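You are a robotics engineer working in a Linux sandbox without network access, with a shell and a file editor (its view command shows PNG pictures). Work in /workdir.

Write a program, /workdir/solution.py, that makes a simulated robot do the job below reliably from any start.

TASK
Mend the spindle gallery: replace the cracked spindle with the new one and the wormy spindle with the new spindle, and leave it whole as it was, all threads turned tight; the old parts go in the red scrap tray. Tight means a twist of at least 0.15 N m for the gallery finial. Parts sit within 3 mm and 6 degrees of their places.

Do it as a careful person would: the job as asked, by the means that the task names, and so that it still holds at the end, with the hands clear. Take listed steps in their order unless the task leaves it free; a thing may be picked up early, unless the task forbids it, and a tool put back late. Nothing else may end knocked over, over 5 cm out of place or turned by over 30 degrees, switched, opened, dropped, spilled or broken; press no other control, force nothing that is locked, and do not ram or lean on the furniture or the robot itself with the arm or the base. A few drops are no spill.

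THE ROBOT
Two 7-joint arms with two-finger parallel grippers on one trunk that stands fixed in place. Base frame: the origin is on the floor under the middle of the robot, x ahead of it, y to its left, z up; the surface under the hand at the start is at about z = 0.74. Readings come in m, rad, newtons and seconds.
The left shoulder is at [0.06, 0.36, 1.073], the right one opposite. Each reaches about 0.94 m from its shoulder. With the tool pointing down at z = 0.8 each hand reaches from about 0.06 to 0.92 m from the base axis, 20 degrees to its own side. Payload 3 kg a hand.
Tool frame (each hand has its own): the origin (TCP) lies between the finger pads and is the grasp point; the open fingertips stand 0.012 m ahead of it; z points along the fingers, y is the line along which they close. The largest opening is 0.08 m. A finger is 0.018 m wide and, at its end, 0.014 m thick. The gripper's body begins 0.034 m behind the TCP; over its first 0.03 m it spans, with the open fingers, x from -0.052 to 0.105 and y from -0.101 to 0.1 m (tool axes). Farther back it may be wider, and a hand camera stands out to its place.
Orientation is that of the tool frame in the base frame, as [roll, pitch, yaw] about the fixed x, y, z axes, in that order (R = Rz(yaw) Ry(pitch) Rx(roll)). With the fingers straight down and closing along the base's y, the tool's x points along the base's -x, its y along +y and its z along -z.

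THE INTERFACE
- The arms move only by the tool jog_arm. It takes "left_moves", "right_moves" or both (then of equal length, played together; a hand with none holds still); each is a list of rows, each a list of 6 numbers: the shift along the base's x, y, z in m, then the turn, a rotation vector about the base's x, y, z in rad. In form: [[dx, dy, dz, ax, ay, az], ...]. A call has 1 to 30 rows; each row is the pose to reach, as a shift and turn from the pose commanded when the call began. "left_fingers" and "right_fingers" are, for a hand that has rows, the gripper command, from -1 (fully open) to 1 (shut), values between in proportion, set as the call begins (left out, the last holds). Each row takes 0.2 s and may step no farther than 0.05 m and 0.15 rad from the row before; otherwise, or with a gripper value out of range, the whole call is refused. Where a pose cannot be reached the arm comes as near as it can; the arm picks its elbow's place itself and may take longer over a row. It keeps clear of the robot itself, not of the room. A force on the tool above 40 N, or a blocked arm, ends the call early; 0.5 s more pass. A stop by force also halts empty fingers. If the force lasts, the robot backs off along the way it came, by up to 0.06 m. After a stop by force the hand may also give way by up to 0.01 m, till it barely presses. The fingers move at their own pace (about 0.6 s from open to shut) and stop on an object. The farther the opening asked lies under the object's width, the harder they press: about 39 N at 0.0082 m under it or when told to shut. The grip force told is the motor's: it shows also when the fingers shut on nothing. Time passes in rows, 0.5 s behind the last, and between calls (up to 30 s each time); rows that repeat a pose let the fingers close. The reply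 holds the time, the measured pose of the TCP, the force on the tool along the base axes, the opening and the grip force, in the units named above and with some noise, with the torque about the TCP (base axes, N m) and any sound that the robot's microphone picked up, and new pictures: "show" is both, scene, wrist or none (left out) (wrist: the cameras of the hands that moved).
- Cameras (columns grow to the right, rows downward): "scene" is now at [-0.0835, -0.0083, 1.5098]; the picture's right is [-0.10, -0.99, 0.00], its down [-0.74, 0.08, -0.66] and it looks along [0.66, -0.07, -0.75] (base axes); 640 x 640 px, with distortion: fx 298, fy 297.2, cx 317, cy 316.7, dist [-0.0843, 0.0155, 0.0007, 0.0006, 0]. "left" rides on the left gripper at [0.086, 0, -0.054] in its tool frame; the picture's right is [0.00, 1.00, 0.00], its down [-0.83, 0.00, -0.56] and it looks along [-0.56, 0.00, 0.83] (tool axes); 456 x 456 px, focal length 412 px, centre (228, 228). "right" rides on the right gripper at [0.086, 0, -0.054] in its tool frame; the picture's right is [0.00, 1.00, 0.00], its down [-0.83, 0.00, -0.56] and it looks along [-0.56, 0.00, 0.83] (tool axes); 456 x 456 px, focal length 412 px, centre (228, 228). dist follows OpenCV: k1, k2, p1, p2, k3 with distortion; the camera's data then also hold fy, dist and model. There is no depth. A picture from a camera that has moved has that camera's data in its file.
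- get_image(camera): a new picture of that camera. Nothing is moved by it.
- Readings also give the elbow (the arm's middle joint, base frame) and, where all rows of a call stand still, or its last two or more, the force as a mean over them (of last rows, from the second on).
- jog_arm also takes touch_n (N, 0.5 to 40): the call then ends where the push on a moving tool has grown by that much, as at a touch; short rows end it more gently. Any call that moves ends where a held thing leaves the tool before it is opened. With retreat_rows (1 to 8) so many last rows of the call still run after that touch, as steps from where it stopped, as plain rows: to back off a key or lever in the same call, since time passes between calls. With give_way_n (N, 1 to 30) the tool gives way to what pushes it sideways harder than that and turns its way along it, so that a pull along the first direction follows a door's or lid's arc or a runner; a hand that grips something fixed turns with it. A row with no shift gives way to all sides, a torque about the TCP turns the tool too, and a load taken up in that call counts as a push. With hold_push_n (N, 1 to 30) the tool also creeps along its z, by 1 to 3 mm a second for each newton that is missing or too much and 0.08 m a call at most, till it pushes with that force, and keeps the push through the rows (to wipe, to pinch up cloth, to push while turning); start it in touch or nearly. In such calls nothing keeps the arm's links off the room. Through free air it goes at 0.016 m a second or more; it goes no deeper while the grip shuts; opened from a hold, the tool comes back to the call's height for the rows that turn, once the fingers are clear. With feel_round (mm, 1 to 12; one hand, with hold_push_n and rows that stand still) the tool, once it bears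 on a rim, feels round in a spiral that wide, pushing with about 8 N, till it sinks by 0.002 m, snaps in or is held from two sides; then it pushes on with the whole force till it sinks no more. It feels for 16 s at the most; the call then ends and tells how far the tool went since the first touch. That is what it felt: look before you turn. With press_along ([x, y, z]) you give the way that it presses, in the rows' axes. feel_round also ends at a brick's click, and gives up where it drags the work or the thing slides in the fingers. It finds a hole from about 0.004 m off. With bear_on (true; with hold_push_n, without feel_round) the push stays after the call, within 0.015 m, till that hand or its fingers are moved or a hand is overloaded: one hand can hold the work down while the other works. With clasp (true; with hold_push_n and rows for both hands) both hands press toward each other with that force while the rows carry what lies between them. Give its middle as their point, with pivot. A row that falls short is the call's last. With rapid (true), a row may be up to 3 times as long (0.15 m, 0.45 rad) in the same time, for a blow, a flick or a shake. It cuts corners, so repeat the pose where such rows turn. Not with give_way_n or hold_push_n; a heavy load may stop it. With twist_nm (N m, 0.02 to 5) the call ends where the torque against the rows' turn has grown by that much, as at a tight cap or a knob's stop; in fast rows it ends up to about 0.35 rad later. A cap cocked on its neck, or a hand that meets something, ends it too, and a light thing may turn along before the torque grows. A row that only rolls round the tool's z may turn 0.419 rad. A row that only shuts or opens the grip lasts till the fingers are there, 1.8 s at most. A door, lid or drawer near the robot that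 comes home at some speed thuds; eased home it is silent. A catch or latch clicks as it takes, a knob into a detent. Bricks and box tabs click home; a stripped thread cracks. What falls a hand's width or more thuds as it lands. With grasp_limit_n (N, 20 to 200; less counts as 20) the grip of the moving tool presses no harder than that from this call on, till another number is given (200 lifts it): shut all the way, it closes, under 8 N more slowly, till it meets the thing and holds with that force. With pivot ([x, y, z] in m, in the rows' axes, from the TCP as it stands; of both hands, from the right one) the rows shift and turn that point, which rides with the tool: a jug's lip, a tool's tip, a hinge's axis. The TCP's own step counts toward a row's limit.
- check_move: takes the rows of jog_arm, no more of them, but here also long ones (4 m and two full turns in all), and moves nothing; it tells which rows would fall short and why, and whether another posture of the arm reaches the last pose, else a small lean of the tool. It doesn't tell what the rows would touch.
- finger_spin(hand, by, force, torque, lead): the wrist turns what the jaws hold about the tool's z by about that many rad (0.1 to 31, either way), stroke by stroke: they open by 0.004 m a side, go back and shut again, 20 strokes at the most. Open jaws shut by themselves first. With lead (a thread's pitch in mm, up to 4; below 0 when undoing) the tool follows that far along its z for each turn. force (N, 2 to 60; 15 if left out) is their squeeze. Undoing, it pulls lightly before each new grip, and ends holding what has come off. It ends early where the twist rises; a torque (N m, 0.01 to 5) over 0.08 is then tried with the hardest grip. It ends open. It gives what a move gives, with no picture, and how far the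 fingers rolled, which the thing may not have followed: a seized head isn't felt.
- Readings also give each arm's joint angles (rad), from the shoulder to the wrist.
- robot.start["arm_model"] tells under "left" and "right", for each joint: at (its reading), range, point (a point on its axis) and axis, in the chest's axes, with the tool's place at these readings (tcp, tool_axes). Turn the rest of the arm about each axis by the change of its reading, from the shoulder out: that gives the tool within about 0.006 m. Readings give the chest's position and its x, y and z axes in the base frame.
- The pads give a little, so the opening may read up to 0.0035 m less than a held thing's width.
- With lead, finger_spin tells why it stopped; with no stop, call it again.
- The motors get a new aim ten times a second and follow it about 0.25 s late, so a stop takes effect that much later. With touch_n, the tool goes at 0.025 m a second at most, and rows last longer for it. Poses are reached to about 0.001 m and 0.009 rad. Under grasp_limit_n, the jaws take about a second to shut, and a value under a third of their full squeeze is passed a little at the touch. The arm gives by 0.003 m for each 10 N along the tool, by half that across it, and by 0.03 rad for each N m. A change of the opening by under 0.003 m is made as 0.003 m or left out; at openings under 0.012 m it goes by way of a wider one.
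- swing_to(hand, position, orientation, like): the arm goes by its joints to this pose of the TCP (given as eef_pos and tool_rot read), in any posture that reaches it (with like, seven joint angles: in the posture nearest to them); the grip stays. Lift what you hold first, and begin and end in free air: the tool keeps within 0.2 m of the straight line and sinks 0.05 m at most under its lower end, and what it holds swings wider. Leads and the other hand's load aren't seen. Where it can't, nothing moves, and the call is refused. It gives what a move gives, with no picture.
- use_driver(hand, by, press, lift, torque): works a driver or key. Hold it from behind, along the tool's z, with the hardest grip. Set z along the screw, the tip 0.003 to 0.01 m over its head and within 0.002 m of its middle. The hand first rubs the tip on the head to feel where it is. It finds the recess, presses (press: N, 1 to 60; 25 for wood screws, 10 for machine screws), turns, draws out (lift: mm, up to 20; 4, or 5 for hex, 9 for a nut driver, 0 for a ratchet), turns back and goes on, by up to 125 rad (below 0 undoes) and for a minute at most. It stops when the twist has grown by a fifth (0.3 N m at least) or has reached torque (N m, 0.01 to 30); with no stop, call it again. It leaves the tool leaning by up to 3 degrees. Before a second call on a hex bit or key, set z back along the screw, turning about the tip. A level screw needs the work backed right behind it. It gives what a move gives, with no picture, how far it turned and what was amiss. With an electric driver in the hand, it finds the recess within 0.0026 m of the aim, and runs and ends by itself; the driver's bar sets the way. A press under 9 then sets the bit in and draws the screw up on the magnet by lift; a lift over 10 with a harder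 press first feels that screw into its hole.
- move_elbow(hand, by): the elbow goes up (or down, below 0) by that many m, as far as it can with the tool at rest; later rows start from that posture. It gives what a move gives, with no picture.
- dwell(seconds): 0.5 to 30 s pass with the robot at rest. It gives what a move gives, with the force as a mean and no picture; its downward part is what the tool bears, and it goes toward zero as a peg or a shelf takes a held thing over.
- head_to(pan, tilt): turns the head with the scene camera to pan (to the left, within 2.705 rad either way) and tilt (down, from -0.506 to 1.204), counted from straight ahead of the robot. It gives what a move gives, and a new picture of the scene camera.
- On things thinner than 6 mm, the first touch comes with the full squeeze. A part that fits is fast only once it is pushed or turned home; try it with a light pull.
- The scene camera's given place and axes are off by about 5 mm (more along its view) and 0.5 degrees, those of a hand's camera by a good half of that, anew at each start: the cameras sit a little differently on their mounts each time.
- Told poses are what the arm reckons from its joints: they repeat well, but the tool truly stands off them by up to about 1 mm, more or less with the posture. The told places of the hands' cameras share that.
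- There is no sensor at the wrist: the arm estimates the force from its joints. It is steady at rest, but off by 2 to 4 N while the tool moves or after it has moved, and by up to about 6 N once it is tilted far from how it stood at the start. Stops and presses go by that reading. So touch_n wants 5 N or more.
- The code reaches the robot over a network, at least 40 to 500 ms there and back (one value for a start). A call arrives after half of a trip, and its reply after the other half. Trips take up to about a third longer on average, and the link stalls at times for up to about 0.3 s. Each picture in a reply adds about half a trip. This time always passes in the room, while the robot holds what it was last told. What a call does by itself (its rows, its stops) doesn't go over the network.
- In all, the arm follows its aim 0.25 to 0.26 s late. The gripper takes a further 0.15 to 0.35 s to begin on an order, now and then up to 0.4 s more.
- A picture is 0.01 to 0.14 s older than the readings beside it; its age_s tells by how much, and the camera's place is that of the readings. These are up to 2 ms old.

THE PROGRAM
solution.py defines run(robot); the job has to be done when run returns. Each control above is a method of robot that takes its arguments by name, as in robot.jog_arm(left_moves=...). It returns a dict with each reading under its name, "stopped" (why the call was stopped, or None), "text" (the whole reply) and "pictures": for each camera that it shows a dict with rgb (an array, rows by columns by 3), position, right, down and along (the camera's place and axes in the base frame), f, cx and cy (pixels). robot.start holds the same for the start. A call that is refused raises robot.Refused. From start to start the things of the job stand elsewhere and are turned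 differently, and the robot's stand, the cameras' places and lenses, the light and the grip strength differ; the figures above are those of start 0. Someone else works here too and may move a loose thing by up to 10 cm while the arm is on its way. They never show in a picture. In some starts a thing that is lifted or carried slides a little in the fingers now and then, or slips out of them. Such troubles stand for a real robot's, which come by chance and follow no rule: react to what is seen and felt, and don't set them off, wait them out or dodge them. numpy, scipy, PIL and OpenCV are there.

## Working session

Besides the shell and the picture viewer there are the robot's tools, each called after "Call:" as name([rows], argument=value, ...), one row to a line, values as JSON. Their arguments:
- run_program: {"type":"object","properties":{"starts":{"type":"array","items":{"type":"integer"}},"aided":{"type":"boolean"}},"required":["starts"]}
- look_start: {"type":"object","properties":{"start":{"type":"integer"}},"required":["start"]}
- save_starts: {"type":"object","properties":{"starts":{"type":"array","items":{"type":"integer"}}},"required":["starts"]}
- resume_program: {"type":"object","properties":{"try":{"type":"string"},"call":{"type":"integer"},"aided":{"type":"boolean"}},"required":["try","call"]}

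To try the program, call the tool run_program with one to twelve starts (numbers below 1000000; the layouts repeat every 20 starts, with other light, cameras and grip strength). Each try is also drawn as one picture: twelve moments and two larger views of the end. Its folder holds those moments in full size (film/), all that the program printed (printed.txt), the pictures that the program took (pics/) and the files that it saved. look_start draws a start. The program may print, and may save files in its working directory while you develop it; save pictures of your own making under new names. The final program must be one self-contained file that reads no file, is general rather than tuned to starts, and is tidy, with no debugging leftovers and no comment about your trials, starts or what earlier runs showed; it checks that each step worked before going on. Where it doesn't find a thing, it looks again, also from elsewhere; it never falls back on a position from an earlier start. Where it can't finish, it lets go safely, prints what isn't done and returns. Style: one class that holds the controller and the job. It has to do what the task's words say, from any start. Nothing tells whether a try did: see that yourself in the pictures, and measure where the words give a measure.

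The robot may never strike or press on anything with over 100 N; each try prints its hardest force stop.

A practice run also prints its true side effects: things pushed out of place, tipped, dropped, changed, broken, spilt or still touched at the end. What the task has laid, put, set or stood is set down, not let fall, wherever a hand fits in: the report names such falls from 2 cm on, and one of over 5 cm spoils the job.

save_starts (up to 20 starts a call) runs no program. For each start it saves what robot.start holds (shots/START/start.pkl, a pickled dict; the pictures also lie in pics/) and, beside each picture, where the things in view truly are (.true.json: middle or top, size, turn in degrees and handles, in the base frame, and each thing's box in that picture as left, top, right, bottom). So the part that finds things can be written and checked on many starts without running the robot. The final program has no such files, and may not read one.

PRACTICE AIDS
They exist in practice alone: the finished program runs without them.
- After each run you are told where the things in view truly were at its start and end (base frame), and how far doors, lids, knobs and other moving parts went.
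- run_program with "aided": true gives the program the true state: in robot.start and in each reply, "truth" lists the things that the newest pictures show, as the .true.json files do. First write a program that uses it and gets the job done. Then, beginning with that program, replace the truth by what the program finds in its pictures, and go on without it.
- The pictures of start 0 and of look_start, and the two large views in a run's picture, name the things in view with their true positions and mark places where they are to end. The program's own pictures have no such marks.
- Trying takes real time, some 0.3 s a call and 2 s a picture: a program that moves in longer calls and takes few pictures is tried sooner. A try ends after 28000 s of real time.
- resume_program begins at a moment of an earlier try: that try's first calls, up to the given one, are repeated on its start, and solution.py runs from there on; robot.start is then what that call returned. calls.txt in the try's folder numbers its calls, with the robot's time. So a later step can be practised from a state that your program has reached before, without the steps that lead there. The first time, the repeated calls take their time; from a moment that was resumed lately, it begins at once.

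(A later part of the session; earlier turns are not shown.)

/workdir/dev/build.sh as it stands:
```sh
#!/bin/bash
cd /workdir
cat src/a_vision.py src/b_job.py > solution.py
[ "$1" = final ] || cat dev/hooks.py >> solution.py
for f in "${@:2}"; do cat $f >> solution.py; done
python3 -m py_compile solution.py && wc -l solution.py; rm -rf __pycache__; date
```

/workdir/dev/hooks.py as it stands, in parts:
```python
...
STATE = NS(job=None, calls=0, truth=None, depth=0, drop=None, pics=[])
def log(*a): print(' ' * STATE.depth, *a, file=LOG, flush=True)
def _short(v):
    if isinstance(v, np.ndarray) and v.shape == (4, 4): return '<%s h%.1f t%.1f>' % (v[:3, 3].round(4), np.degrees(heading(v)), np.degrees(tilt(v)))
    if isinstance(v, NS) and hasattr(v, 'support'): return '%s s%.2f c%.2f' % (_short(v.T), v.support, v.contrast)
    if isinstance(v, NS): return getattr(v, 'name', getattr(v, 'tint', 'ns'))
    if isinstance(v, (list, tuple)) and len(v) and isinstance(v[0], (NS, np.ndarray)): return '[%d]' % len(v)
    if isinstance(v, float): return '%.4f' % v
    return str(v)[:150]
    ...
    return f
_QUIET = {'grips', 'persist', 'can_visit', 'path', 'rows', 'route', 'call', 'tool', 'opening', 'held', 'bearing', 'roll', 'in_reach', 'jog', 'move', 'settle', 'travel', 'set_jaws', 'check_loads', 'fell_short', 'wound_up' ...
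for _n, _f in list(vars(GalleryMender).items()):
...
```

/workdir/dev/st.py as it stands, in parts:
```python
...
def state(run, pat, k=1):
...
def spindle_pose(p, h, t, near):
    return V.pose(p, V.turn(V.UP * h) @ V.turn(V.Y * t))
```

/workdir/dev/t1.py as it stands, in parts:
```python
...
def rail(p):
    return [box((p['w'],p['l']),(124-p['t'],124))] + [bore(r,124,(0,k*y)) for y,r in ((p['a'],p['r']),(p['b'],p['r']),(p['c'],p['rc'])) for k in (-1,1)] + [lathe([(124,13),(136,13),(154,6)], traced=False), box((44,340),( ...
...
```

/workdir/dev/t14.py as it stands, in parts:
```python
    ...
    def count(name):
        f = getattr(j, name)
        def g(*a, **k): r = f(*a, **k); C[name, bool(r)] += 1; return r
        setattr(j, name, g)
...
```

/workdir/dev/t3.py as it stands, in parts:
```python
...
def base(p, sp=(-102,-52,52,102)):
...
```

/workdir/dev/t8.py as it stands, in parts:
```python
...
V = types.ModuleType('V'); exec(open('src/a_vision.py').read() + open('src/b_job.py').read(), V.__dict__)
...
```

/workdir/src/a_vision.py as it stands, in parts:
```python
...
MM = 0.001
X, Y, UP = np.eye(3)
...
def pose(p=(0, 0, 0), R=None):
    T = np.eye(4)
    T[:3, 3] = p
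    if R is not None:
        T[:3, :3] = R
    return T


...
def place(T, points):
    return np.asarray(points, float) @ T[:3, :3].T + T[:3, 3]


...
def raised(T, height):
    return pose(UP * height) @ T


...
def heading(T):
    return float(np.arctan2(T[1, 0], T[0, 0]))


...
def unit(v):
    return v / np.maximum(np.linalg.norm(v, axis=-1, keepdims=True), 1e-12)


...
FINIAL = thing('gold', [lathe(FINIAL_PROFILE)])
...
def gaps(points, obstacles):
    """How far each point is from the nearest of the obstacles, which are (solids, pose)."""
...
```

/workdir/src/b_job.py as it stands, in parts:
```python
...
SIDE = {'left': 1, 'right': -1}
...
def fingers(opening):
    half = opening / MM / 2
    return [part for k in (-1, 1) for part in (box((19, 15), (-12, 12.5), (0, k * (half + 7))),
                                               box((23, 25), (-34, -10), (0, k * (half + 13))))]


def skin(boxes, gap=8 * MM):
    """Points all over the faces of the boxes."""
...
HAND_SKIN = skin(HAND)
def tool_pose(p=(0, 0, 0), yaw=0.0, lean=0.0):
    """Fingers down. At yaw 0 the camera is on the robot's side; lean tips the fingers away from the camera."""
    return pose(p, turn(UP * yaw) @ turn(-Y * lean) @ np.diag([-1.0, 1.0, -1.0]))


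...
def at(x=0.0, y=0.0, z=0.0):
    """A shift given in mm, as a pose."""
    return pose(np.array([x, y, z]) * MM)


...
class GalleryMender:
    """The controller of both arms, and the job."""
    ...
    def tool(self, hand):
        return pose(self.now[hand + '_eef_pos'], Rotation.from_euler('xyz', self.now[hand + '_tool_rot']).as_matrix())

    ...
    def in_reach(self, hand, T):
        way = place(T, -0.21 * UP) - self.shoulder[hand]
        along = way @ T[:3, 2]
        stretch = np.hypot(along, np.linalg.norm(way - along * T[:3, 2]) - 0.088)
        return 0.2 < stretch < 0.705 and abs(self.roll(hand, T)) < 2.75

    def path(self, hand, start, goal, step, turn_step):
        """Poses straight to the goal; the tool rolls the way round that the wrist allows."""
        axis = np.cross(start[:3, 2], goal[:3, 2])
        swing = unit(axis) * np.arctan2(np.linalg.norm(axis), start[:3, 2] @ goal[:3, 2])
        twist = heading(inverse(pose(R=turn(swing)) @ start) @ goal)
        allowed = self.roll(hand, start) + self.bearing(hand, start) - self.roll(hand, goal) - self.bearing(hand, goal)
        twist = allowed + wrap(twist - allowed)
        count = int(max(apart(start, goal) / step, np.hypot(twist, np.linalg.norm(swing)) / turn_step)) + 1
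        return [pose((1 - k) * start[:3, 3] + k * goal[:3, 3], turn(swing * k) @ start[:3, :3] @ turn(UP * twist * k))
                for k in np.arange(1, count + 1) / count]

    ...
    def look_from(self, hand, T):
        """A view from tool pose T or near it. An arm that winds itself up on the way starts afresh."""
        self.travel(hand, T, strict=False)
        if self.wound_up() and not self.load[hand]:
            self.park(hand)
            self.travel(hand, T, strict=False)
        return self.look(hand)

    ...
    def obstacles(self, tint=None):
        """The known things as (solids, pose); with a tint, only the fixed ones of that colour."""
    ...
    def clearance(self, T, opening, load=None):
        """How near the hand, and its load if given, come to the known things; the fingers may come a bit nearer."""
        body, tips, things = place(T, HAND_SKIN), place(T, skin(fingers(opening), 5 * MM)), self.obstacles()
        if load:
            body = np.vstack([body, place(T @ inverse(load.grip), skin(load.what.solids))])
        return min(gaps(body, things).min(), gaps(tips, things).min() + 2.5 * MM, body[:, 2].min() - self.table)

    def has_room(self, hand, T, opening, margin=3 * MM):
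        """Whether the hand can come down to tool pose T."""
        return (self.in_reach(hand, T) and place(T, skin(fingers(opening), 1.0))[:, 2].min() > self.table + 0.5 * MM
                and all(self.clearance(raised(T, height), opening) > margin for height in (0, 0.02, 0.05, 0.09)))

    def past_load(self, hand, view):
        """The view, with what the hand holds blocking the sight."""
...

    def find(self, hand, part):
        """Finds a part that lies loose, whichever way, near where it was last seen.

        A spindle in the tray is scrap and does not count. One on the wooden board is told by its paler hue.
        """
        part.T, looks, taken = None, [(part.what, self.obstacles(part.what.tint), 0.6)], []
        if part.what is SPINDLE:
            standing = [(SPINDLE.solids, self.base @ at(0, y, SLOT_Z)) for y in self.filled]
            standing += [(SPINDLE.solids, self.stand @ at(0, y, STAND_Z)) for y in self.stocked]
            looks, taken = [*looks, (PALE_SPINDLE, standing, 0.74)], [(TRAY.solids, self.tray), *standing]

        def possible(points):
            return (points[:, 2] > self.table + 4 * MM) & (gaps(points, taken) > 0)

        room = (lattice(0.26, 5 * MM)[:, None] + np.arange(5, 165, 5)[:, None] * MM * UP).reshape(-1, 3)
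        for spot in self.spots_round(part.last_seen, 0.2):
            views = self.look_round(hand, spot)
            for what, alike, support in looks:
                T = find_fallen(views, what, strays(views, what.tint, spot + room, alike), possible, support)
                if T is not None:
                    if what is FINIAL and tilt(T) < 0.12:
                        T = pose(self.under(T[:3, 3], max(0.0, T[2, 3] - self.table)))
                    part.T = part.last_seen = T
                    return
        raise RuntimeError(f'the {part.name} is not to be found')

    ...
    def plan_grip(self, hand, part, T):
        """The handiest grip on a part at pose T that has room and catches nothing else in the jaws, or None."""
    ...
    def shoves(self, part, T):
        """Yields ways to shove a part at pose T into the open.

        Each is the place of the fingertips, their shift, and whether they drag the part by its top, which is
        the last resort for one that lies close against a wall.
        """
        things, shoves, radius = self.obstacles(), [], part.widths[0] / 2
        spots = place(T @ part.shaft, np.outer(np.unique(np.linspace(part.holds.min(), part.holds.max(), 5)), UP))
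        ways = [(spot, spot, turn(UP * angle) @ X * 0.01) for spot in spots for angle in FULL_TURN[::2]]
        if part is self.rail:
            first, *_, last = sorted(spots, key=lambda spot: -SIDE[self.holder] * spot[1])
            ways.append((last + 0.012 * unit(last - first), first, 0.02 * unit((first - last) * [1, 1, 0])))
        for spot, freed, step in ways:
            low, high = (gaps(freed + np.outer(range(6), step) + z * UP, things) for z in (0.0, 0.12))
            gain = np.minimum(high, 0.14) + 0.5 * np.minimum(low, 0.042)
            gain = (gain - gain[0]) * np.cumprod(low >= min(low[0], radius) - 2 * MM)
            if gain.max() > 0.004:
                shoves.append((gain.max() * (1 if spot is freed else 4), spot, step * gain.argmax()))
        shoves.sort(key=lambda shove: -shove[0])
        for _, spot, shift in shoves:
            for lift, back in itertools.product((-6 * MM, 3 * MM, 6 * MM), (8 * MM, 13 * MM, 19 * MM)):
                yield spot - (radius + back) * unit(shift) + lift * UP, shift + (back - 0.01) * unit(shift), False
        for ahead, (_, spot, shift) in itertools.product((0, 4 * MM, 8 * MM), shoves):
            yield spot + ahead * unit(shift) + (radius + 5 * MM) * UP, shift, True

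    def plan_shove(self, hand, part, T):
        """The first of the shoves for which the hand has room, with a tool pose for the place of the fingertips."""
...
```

```bash
cd /workdir && grep -n "def strays" -A75 src/a_vision.py; grep -n "def gaps" -A22 src/a_vision.py; sed -n 455,470p runs/033_start69/log.txt | cut -c1-200; sed -n 505,510p runs/033_start69/log.txt | cut -c1-250; sed -n 236,246p runs/033_start63/log.txt | cut -c1-200;  sed -n 271,286p runs/033_start63/log.txt | grep -o "finial \[[^;]*" | head -3
```

```text
438:def strays(views, tint, points, alike):
439-    """The points that show the tint in two views and lack it in none. Known things alike in tint do not count."""
440-    def shows(view, points):
441-        pixels = project(view, points)
442-        return in_frame(view, pixels) & (sample(view.tints[tint], pixels) > 0.5)
443-
444-    points = points[sum(shows(view, points) for view in views) >= 2]
445-    for view in views:
446-        lacking = np.flatnonzero(~shows(view, points))
447-        points = np.delete(points, lacking[in_sight(view, points[lacking])], 0)
448-    seen = [shows(view, points) & in_sight(view, points) for view in views]
449-    apart_from_known = sum(mask & ~behind(view, points + 0.3 * unit(points - view.eye[:3, 3]), alike, -2 * MM)
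450-                           for mask, view in zip(seen, views))
451-    return points[(apart_from_known >= 1) & (apart_from_known + sum(seen) >= 4)]
452-
453-
454-def rods(points, length, radius):
455-    """Yields the middle and direction of straight runs among the points, the fullest first."""
456-    dice = np.random.default_rng(0)
457-    while len(points) >= 8:
458-        a, b = points[dice.integers(len(points), size=(2, 300))]
459-        off = points - (a + b)[:, None] / 2
460-        along = (off * unit(b - a)[:, None]).sum(2)
461-        near = (np.abs(along) < length / 2) & ((off ** 2).sum(2) - along ** 2 < radius ** 2)
462-        best = near[near.sum(1).argmax()]
463-        if best.sum() < 8:
464-            return
465-        run, points = points[best], points[~best]
466-        yield run.mean(0), np.linalg.svd(run - run.mean(0), full_matrices=False)[2][0]
467-
468-
469-def lying(way):
470-    """The rotation that points z that way and keeps y level, with x pointing downward."""
471-    return turn(UP * np.arctan2(way[1], way[0])) @ turn(Y * np.arccos(np.clip(way[2], -1, 1)))
472-
473-
474-def fit_along(views, what, centre, way):
475-    """The best fit of a thing that lies with its middle near the centre and its length about along the way."""
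476-    body = what.solids[0]
477-    size, middle = body.high - body.low, (body.high + body.low) / 2
478-    along = lattice(size.max() / 2, size.max() / 40, [way])
479-    shifts = (along[:, None] + lattice(0.3 * np.median(size), 3 * MM, lying(way).T[:2])).reshape(-1, 3)
480-    if what is RAIL:
481-        turns = [[lying(way) @ turn(UP * roll) @ np.array([Y, UP, X]).T] for roll in np.arange(6) * np.pi / 6]
482-    elif what is FINIAL:
483-        turns = [[turn(UP * yaw) @ turn(Y * tip) for yaw in np.arange(12 if tip else 1) * np.pi / 6]
484-                 for tip in (0.0, 0.8, 1.5, 2.0)]
485-        shifts = lattice(6 * MM, 2 * MM, np.eye(3))
486-    else:
487-        turns = [[lying(way)], [lying(-way)]]
488-    maps, spread, fits = [tinted(view, what.tint) for view in views], np.repeat([5 * MM, 0.15], 3), []
489-    for choice in turns:
490-        T, = search(views, what, [pose(centre - R @ middle, R) for R in choice], shifts, 2.5 * MM)
491-        T = fit(maps, what, T, spread, 8, T @ pose(middle)).T
492-        fits.append(fit(views, what, T, spread / 2, 4, T @ pose(middle)))
493-    found = max(fits, key=merit)
494-    return NS(**vars(found), centre=place(found.T, middle), way=found.T[:3, size.argmax()])
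495-
496-
497-def find_fallen(views, what, points, possible, support):
498-    """The pose of a thing that lies any way among these points, with its middle at a possible place, or None."""
499-    size, fits = what.solids[0].high - what.solids[0].low, []
500-    for centre, way in itertools.islice(rods(points[possible(points)], size.max(), 0.6 * np.median(size)), 6):
501-        steep = what is not FINIAL and abs(way[2]) > 0.75
502-        found = max((fit_along(views, what, centre, along) for along in ([way, UP] if steep else [way])), key=merit)
503-        for _ in range(3):
504-            again = fit_along(views, what, found.centre, found.way) if 0.08 < merit(found) < 0.45 else found
505-            if merit(again) < merit(found) + 0.005:
506-                break
507-            found = again
508-        if found.support > support and found.contrast > 0.25 and possible(found.centre[None])[0]:
509-            fits.append(found)
510-            if merit(found) > 0.45:
511-                break
512-    return max(fits, key=merit).T if fits else None
513-
411:def gaps(points, obstacles):
412-    """How far each point is from the nearest of the obstacles, which are (solids, pose)."""
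413-    gap = np.full(len(points), np.inf)
414-    for solids, T in obstacles:
415-        local = place(inverse(T), points)
416-        for s in solids:
417-            x, y, z = (local - np.clip(local, s.low, s.high)).T
418-            if s.kind == 'lathe':
419-                x, y = np.maximum(np.hypot(*(local[:, :2] - s.at).T) - s.r.max(), 0), 0
420-            gap = np.minimum(gap, np.sqrt(x * x + y * y + z * z))
421-    return gap
422-
423-
424-def locate(view, what, guess, span, angles=(0,), spread=(5 * MM, 5 * MM, 0, 0, 0, 0.05), avoid=()):
425-    """The best fit of a thing that stands level within span of the guess, turned by one of the angles."""
426-    step = np.clip(span / 30, 3 * MM, 8 * MM)
427-    shifts = lattice(span, step)
428-    shifts = shifts[gaps(guess[:3, 3] + shifts, avoid) > 0.02]
429-    pitch = abs(angles[1] - angles[0]) if len(angles) > 1 else 0.0
430-    fits = []
431-    for T in search([view], what, turned(guess, angles), shifts, 4 * MM, count=3):
432-        finer = turned(T, np.unique(np.linspace(-0.6, 0.6, 7) * pitch))
433-        T, = search([view], what, finer, lattice(1.5 * step, step / 4), 2 * MM)
        #204 604.7s jog_ r n13  -> [0.718, -0.0556, 0.9468] [3.14, -0.002, -3.131] F [1.3, 1.4, 1.2] Tz -0.11 o 0.08 0.0 q [0.8, 0.7, -0.5, 1.4, 0.4, 1.1, 0.2]
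     > plan_grip right finial <[ 0.623  -0.1035  0.7543] h-4.5 t88.5>
     > shove_clear right finial <[ 0.623  -0.1035  0.7543] h-4.5 t88.5>
      > plan_shove right finial <[ 0.623  -0.1035  0.7543] h-4.5 t88.5>
      < plan_shove [3]
        #206 609.5s jog_ r n1 {'right_fingers': 1.0} -> [0.7178, -0.0564, 0.9464] [3.138, -0.002, -3.131] F [1.5, 1.6, 1.1] Tz -0.17 o 0.0 34.0 q [0.8, 0.7, -0.5, 1.4, 0.4, 1.1, 0.2]
        #207 611.2s jog_ r n5  -> [0.6284, -0.1026, 0.9218] [3.141, 0.005, 2.613] F [0.7, 0.3, 1.1] Tz 0.06 o 0.0 33.4 q [1.0, 0.5, -0.6, 1.9, 0.4, 0.9, 0.7]
        #208 612.6s jog_ r n3  -> [0.6276, -0.1035, 0.825] [-3.137, 0.001, 2.623] F [1.0, 0.8, 1.4] Tz 0.02 o 0.0 34.4 q [1.0, 0.7, -0.6, 1.9, 0.5, 0.7, 0.6]
      > come_down right <[ 0.628  -0.103   0.7849] h150.0 t180.0> 0.0120
         #209 614.7s jog_ r n4 {'touch_n': 7} -> [0.6282, -0.1027, 0.7929] [3.14, -0.001, 2.616] F [-0.5, 1.0, 1.9] Tz 0.17 o 0.0 33.9 q [0.9, 0.7, -0.5, 1.9, 0.6, 0.7, 0.6]
         #210 617.8s jog_ r n11 {'touch_n': 6} -> [0.6286, -0.1026, 0.7772] [3.14, -0.001, 2.616] F [0.8, 1.3, 2.0] Tz -0.01 o 0.0 33.8 q [0.9, 0.8, -0.5, 1.9, 0.6, 0.6, 0.6] !! stopped in row 11 (rig
      < come_down True
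        #211 621.2s jog_ r n13 {'hold_push_n': 6} -> [0.5854, -0.0784, 0.7669] [3.14, -0.001, 2.616] F [1.5, 0.4, 0.7] Tz 0.1 o 0.0 34.6 q [1.0, 0.7, -0.5, 2.0, 0.6, 0.6, 0.6]
        #212 622.4s jog_ r n2  -> [0.5852, -0.0783, 0.8175] [3.14, -0.001, 2.616] F [0.2, -0.6, 1.2] Tz 0.05 o 0.0 34.4 q [1.0, 0.6, -0.5, 2.0, 0.5, 0.6, 0.7]
     > find right finial
      > look_round right [ 0.623  -0.1035  0.74  ]
        #226 655.8s jog_ r n13  -> [0.7186, -0.056, 0.9456] [-3.14, -0.002, -3.141] F [1.1, 0.0, 1.8] Tz -0.02 o 0.08 0.1 q [0.8, 0.7, -0.5, 1.4, 0.4, 1.1, 0.2]
     > plan_grip right finial <[ 0.61   -0.0979  0.7402] h0.0 t0.0>
     > shove_clear right finial <[ 0.61   -0.0979  0.7402] h0.0 t0.0>
      > plan_shove right finial <[ 0.61   -0.0979  0.7402] h0.0 t0.0>
       XX plan_shove there is no getting at the finial where it lies
   #227 660.5s jog_ r n4 {'touch_n': 20} -> [0.7177, -0.0566, 0.9763] [-3.141, 0.002, -3.141] F [0.8, 0.1, -0.2] Tz -0.09 o 0.08 0.0 q [0.8, 0.7, -0.5, 1.4, 0.3, 1.2, 0.3]
   #127 460.8s jog_ r n10  -> [0.4463, 0.0199, 0.8509] [-3.138, 0.447, 0.208] F [1.6, -0.9, -0.9] Tz -0.1 o 0.0244 39.0 q [0.0, 0.7, 0.8, 1.9, -0.2, 1.1, -2.4]
   #128 461.6s jog_ r n1  -> [0.4463, 0.0199, 0.8322] [-3.138, 0.45, 0.209] F [1.4, 0.2, 0.8] Tz -0.18 o 0.0244 39.3 q [0.0, 0.7, 0.7, 1.9, -0.3, 1.1, -2.4]
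 > come_down right <[0.4465 0.0197 0.7917] h11.9 t154.2>
    #129 463.5s jog_ r n4 {'touch_n': 7} -> [0.4462, 0.0193, 0.8001] [3.135, 0.454, 0.204] F [1.4, -0.9, -0.2] Tz -0.21 o 0.0244 38.2 q [0.1, 0.8, 0.7, 1.9, -0.3, 1.1, -2.4]
    #130 465.1s jog_ r n5 {'touch_n': 6} -> [0.4471, 0.0199, 0.7912] [-3.14, 0.445, 0.209] F [1.7, -0.6, 0.1] Tz -0.15 o 0.0244 38.1 q [0.1, 0.8, 0.7, 1.9, -0.3, 1.0, -2.4]
 < come_down False
 > release right
    #131 466.1s jog_ r n1 {'right_fingers': 0.025000000000000022} -> [0.4471, 0.0198, 0.7912] [-3.14, 0.445, 0.209] F [1.2, -0.4, 1.0] Tz -0.14 o 0.0385 0.0 q [0.1, 0.8, 0.7, 1.9, -0.3, 1.0, -2.4]
   #132 467.1s jog_ r n2  -> [0.4468, 0.0195, 0.841] [-3.14, 0.443, 0.208] F [1.5, -0.3, -1.6] Tz -0.16 o 0.0385 0.0 q [0.0, 0.7, 0.8, 1.9, -0.3, 1.1, -2.4] !! heard: thud, thud
 > refit_rail
  > measure_stud
finial [0.137, -0.186, 0.061] y-136 t0
finial [0.137, -0.186, 0.061] y-136 t0
finial [0.137, -0.187, 0.061] y-136 t0
```

```bash
cd /workdir && cat > dev/t43.py <<'E'
exec(open('dev/st.py').read())
import time
j=state('033_start69','< find',4); j.rail.home=True; j.finial.T=None
p,h,tt=j.found; T=spindle_pose(p,h,tt,None)
print(T[:3,3], j.tray[:3,3], np.degrees(V.heading(j.tray)), j.base[:3,3])
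print(j.plan_grip('right',j.finial,T))
L=list(j.shoves(j.finial,T)); print(len(L)); 
for x in L[:60:9]: print(x)
try: print(j.plan_shove('right',j.finial,T))
except RuntimeError as e: print(e)
E
python3 dev/t43.py
```

```text
[ 0.61   -0.0979  0.7402] [ 0.5772 -0.2246  0.74  ] 10.999999999999998 [ 0.7183 -0.0557  0.752 ]
None
48
(array([ 0.6205    , -0.11608653,  0.7392    ]), array([-0.024     ,  0.04156922,  0.        ]), False)
(array([ 0.62818653, -0.1084    ,  0.7392    ]), array([-0.04156922,  0.024     ,  0.        ]), False)
(array([ 0.61  , -0.1189,  0.7392]), array([3.99680289e-18, 1.80000000e-02, 0.00000000e+00]), False)
(array([ 0.631 , -0.0979,  0.7392]), array([-4.80000000e-02, -5.87830464e-18,  0.00000000e+00]), False)
(array([ 0.61  , -0.0979,  0.7632]), array([-0.025     ,  0.04330127,  0.        ]), True)
(array([ 0.6030718, -0.0939   ,  0.7632   ]), array([-0.04330127,  0.025     ,  0.        ]), True)
there is no getting at the finial where it lies
```

```bash
cd /workdir && cat >> dev/t43.py <<'E'
tips=V.skin(V.fingers(0.0),5*MM)
for point,shift,top in L:
    if abs(shift[1])<1e-6 and not top:
        S=V.pose(point)@V.tool_pose()@V.at(z=-12.5)
        print(point,'gap part',V.gaps(V.place(S,tips),[(j.finial.what.solids,T)]).min().round(4),'clear',[round(j.clearance(V.raised(S,h),0.0),4) for h in (0,.02,.05,.09)],j.in_reach('right',S),[round(j.clearance(V.pose(k*shift)@S,0.0),4) for k in (.125,.25,.5,1)])
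E
python3 dev/t43.py | tail -9; grep -n "^FINIAL\|^TRAY" -A2 src/a_vision.py
```

```text
[ 0.631  -0.0979  0.7392] gap part 0.0 clear [np.float64(0.0025), np.float64(0.0086), np.float64(0.0173), np.float64(0.0199)] True [np.float64(0.0025), np.float64(0.0025), np.float64(0.0025), np.float64(0.0035)]
[ 0.636  -0.0979  0.7392] gap part 0.0014 clear [np.float64(0.0025), np.float64(0.0087), np.float64(0.0123), np.float64(0.0157)] True [np.float64(0.0025), np.float64(0.0025), np.float64(0.0025), np.float64(0.0035)]
[ 0.642  -0.0979  0.7392] gap part 0.0074 clear [np.float64(0.0042), np.float64(0.0088), np.float64(0.0063), np.float64(0.0116)] True [np.float64(0.0025), np.float64(0.0025), np.float64(0.0025), np.float64(0.0035)]
[ 0.631  -0.0979  0.7482] gap part 0.0 clear [np.float64(0.0025), np.float64(0.0086), np.float64(0.0173), np.float64(0.0255)] True [np.float64(0.0025), np.float64(0.0025), np.float64(0.0025), np.float64(0.0035)]
[ 0.636  -0.0979  0.7482] gap part 0.0015 clear [np.float64(0.0025), np.float64(0.0087), np.float64(0.0123), np.float64(0.0224)] True [np.float64(0.0025), np.float64(0.0025), np.float64(0.0025), np.float64(0.0035)]
[ 0.642  -0.0979  0.7482] gap part 0.0074 clear [np.float64(0.0042), np.float64(0.0063), np.float64(0.0063), np.float64(0.0197)] True [np.float64(0.0025), np.float64(0.0025), np.float64(0.0025), np.float64(0.0035)]
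[ 0.631  -0.0979  0.7512] gap part 0.0 clear [np.float64(0.0025), np.float64(0.0086), np.float64(0.0173), np.float64(0.0278)] True [np.float64(0.0025), np.float64(0.0025), np.float64(0.0025), np.float64(0.0035)]
[ 0.636  -0.0979  0.7512] gap part 0.0034 clear [np.float64(0.0025), np.float64(0.0087), np.float64(0.0123), np.float64(0.025)] True [np.float64(0.0025), np.float64(0.0025), np.float64(0.0025), np.float64(0.0035)]
[ 0.642  -0.0979  0.7512] gap part 0.0082 clear [np.float64(0.0042), np.float64(0.0063), np.float64(0.0063), np.float64(0.0226)] True [np.float64(0.0025), np.float64(0.0025), np.float64(0.0025), np.float64(0.0035)]
174:FINIAL_PROFILE = [(0, 13.1), (10.3, 13.1), (13.2, 7.5), (17.5, 9.3), (25, 7.1), (30, 0.2)]
175-POST_PROFILE = [(44, 11), (48.6, 7.85), (62.2, 12.2), (84, 7.85), (90.6, 11)]
176-
--
216:FINIAL = thing('gold', [lathe(FINIAL_PROFILE)])
217-RAIL = thing('teal', *rail_shapes(0))
218:TRAY = thing('red', [box((133, 188), (0, 34.5))], inset=4)
219:TRAY_FLOOR = 4
220:TRAY_WALLS = [box((135, 190), (0, TRAY_FLOOR))] + [
221-    wall for k in (-1, 1) for wall in (box((3, 190), (0, 35), (66 * k, 0)), box((135, 3), (0, 35), (0, 93.5 * k)))]
222-
```

```bash
cd /workdir && python3 - <<'E'
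s=open('src/b_job.py').read()
def rep(a,b):
    global s
    assert s.count(a)==1,(s.count(a),a)
    s=s.replace(a,b)
rep('''    def path(self, hand, start, goal, step, turn_step):''','''    def crowds(self, hand, T):
        """Whether the hand at tool pose T comes close to the other arm."""
        other, = set(SIDE) - {hand}
        wrist, palm = place(self.tool(other), np.outer([-0.21, -0.05], UP))
        joints = np.array([self.shoulder[other], self.now[other + '_elbow'], wrist, palm])
        arm = np.linspace(joints[:-1], joints[1:], 8).reshape(-1, 3)
        return np.linalg.norm(place(T, HAND_SKIN[::10])[:, None] - arm, axis=2).min() < 0.14

    def path(self, hand, start, goal, step, turn_step):''')
rep('''        """A view from tool pose T or near it. An arm that winds itself up on the way starts afresh."""
''','''        """A view from tool pose T or near it, clear of the other arm. An arm that winds itself up starts afresh."""
        for _ in range(20):
            if not any(self.crowds(hand, way) for way in self.path(hand, self.tool(hand), T, 0.08, 0.5)):
                break
            T = pose(Y * SIDE[hand] * 0.02) @ T
''')
rep("""                and all(self.clearance(raised(T, height), opening) > margin for height in (0, 0.02, 0.05, 0.09)))
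""","""                and all(self.clearance(raised(T, height), opening) > margin for height in (0, 0.02, 0.05, 0.09))
                and not self.crowds(hand, raised(T, 0.16)))
""")
rep("""                if T is not None:
                    if what is FINIAL""","""                if T is not None and self.rests(what, T):
                    if what is FINIAL""")
rep('''    def find(self, hand, part):''','''    def rests(self, what, T):
        """Whether a thing at pose T has the table or a known thing to rest on."""
        body = place(T, skin(what.solids))
        return min(body[:, 2].min() - self.table, gaps(body, self.obstacles()).min()) < 0.02

    def find(self, hand, part):''')
rep("""        for ahead, (_, spot, shift) in itertools.product((0, 4 * MM, 8 * MM), shoves):
            yield spot + ahead * unit(shift) + (radius + 5 * MM) * UP, shift, True
""","""        for lift, ahead, (_, spot, shift) in itertools.product((5 * MM, 14 * MM), (0, 4 * MM, 8 * MM), shoves):
            yield spot + ahead * unit(shift) + (radius + lift) * UP, shift, True
""")
open('src/b_job.py','w').write(s)
h=open('dev/hooks.py').read()
h=h.replace("'wound_up', ","'wound_up', 'crowds', 'rests', ")
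h+='''_crowds = GalleryMender.crowds
def _cr(self, hand, T):
    r = _crowds(self, hand, T)
    if r and getattr(STATE, 'cr', None) != STATE.calls: log('CROWDS', hand, _short(T), sys._getframe(2).f_code.co_name); STATE.cr = STATE.calls
    return r
GalleryMender.crowds = _cr
'''
open('dev/hooks.py','w').write(h)
E
awk 'length>120' src/b_job.py; python3 dev/t43.py 2>&1 | sed -n 10,10p; dev/build.sh dev; cp src/a_vision.py dev/a_vision_v24.py; cp src/b_job.py dev/b_job_v24.py
```

```text
(array([ 0.61  , -0.0939,  0.7722]), array([4.4408921e-18, 2.0000000e-02, 0.0000000e+00]), True)
1835 solution.py
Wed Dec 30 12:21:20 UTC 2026
```

```bash
cd /workdir && python3 dev/t43.py 2>&1 | grep -v "^(array(\[ 0\.[0-9 ]*, -0\.[0-9 ]*,  0\.7[0-9 ]*\]), array\|gap part" | cut -c1-200; head -c 0 /dev/null
```

```text
[ 0.61   -0.0979  0.7402] [ 0.5772 -0.2246  0.74  ] 10.999999999999998 [ 0.7183 -0.0557  0.752 ]
None
60
(array([[-0.70710678,  0.70710678,  0.        ,  0.61      ],
       [ 0.70710678,  0.70710678,  0.        , -0.0979    ],
       [ 0.        ,  0.        , -1.        ,  0.7847    ],
       [ 0.        ,  0.        ,  0.        ,  1.        ]]), array([-0.025     ,  0.04330127,  0.        ]), True)
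```

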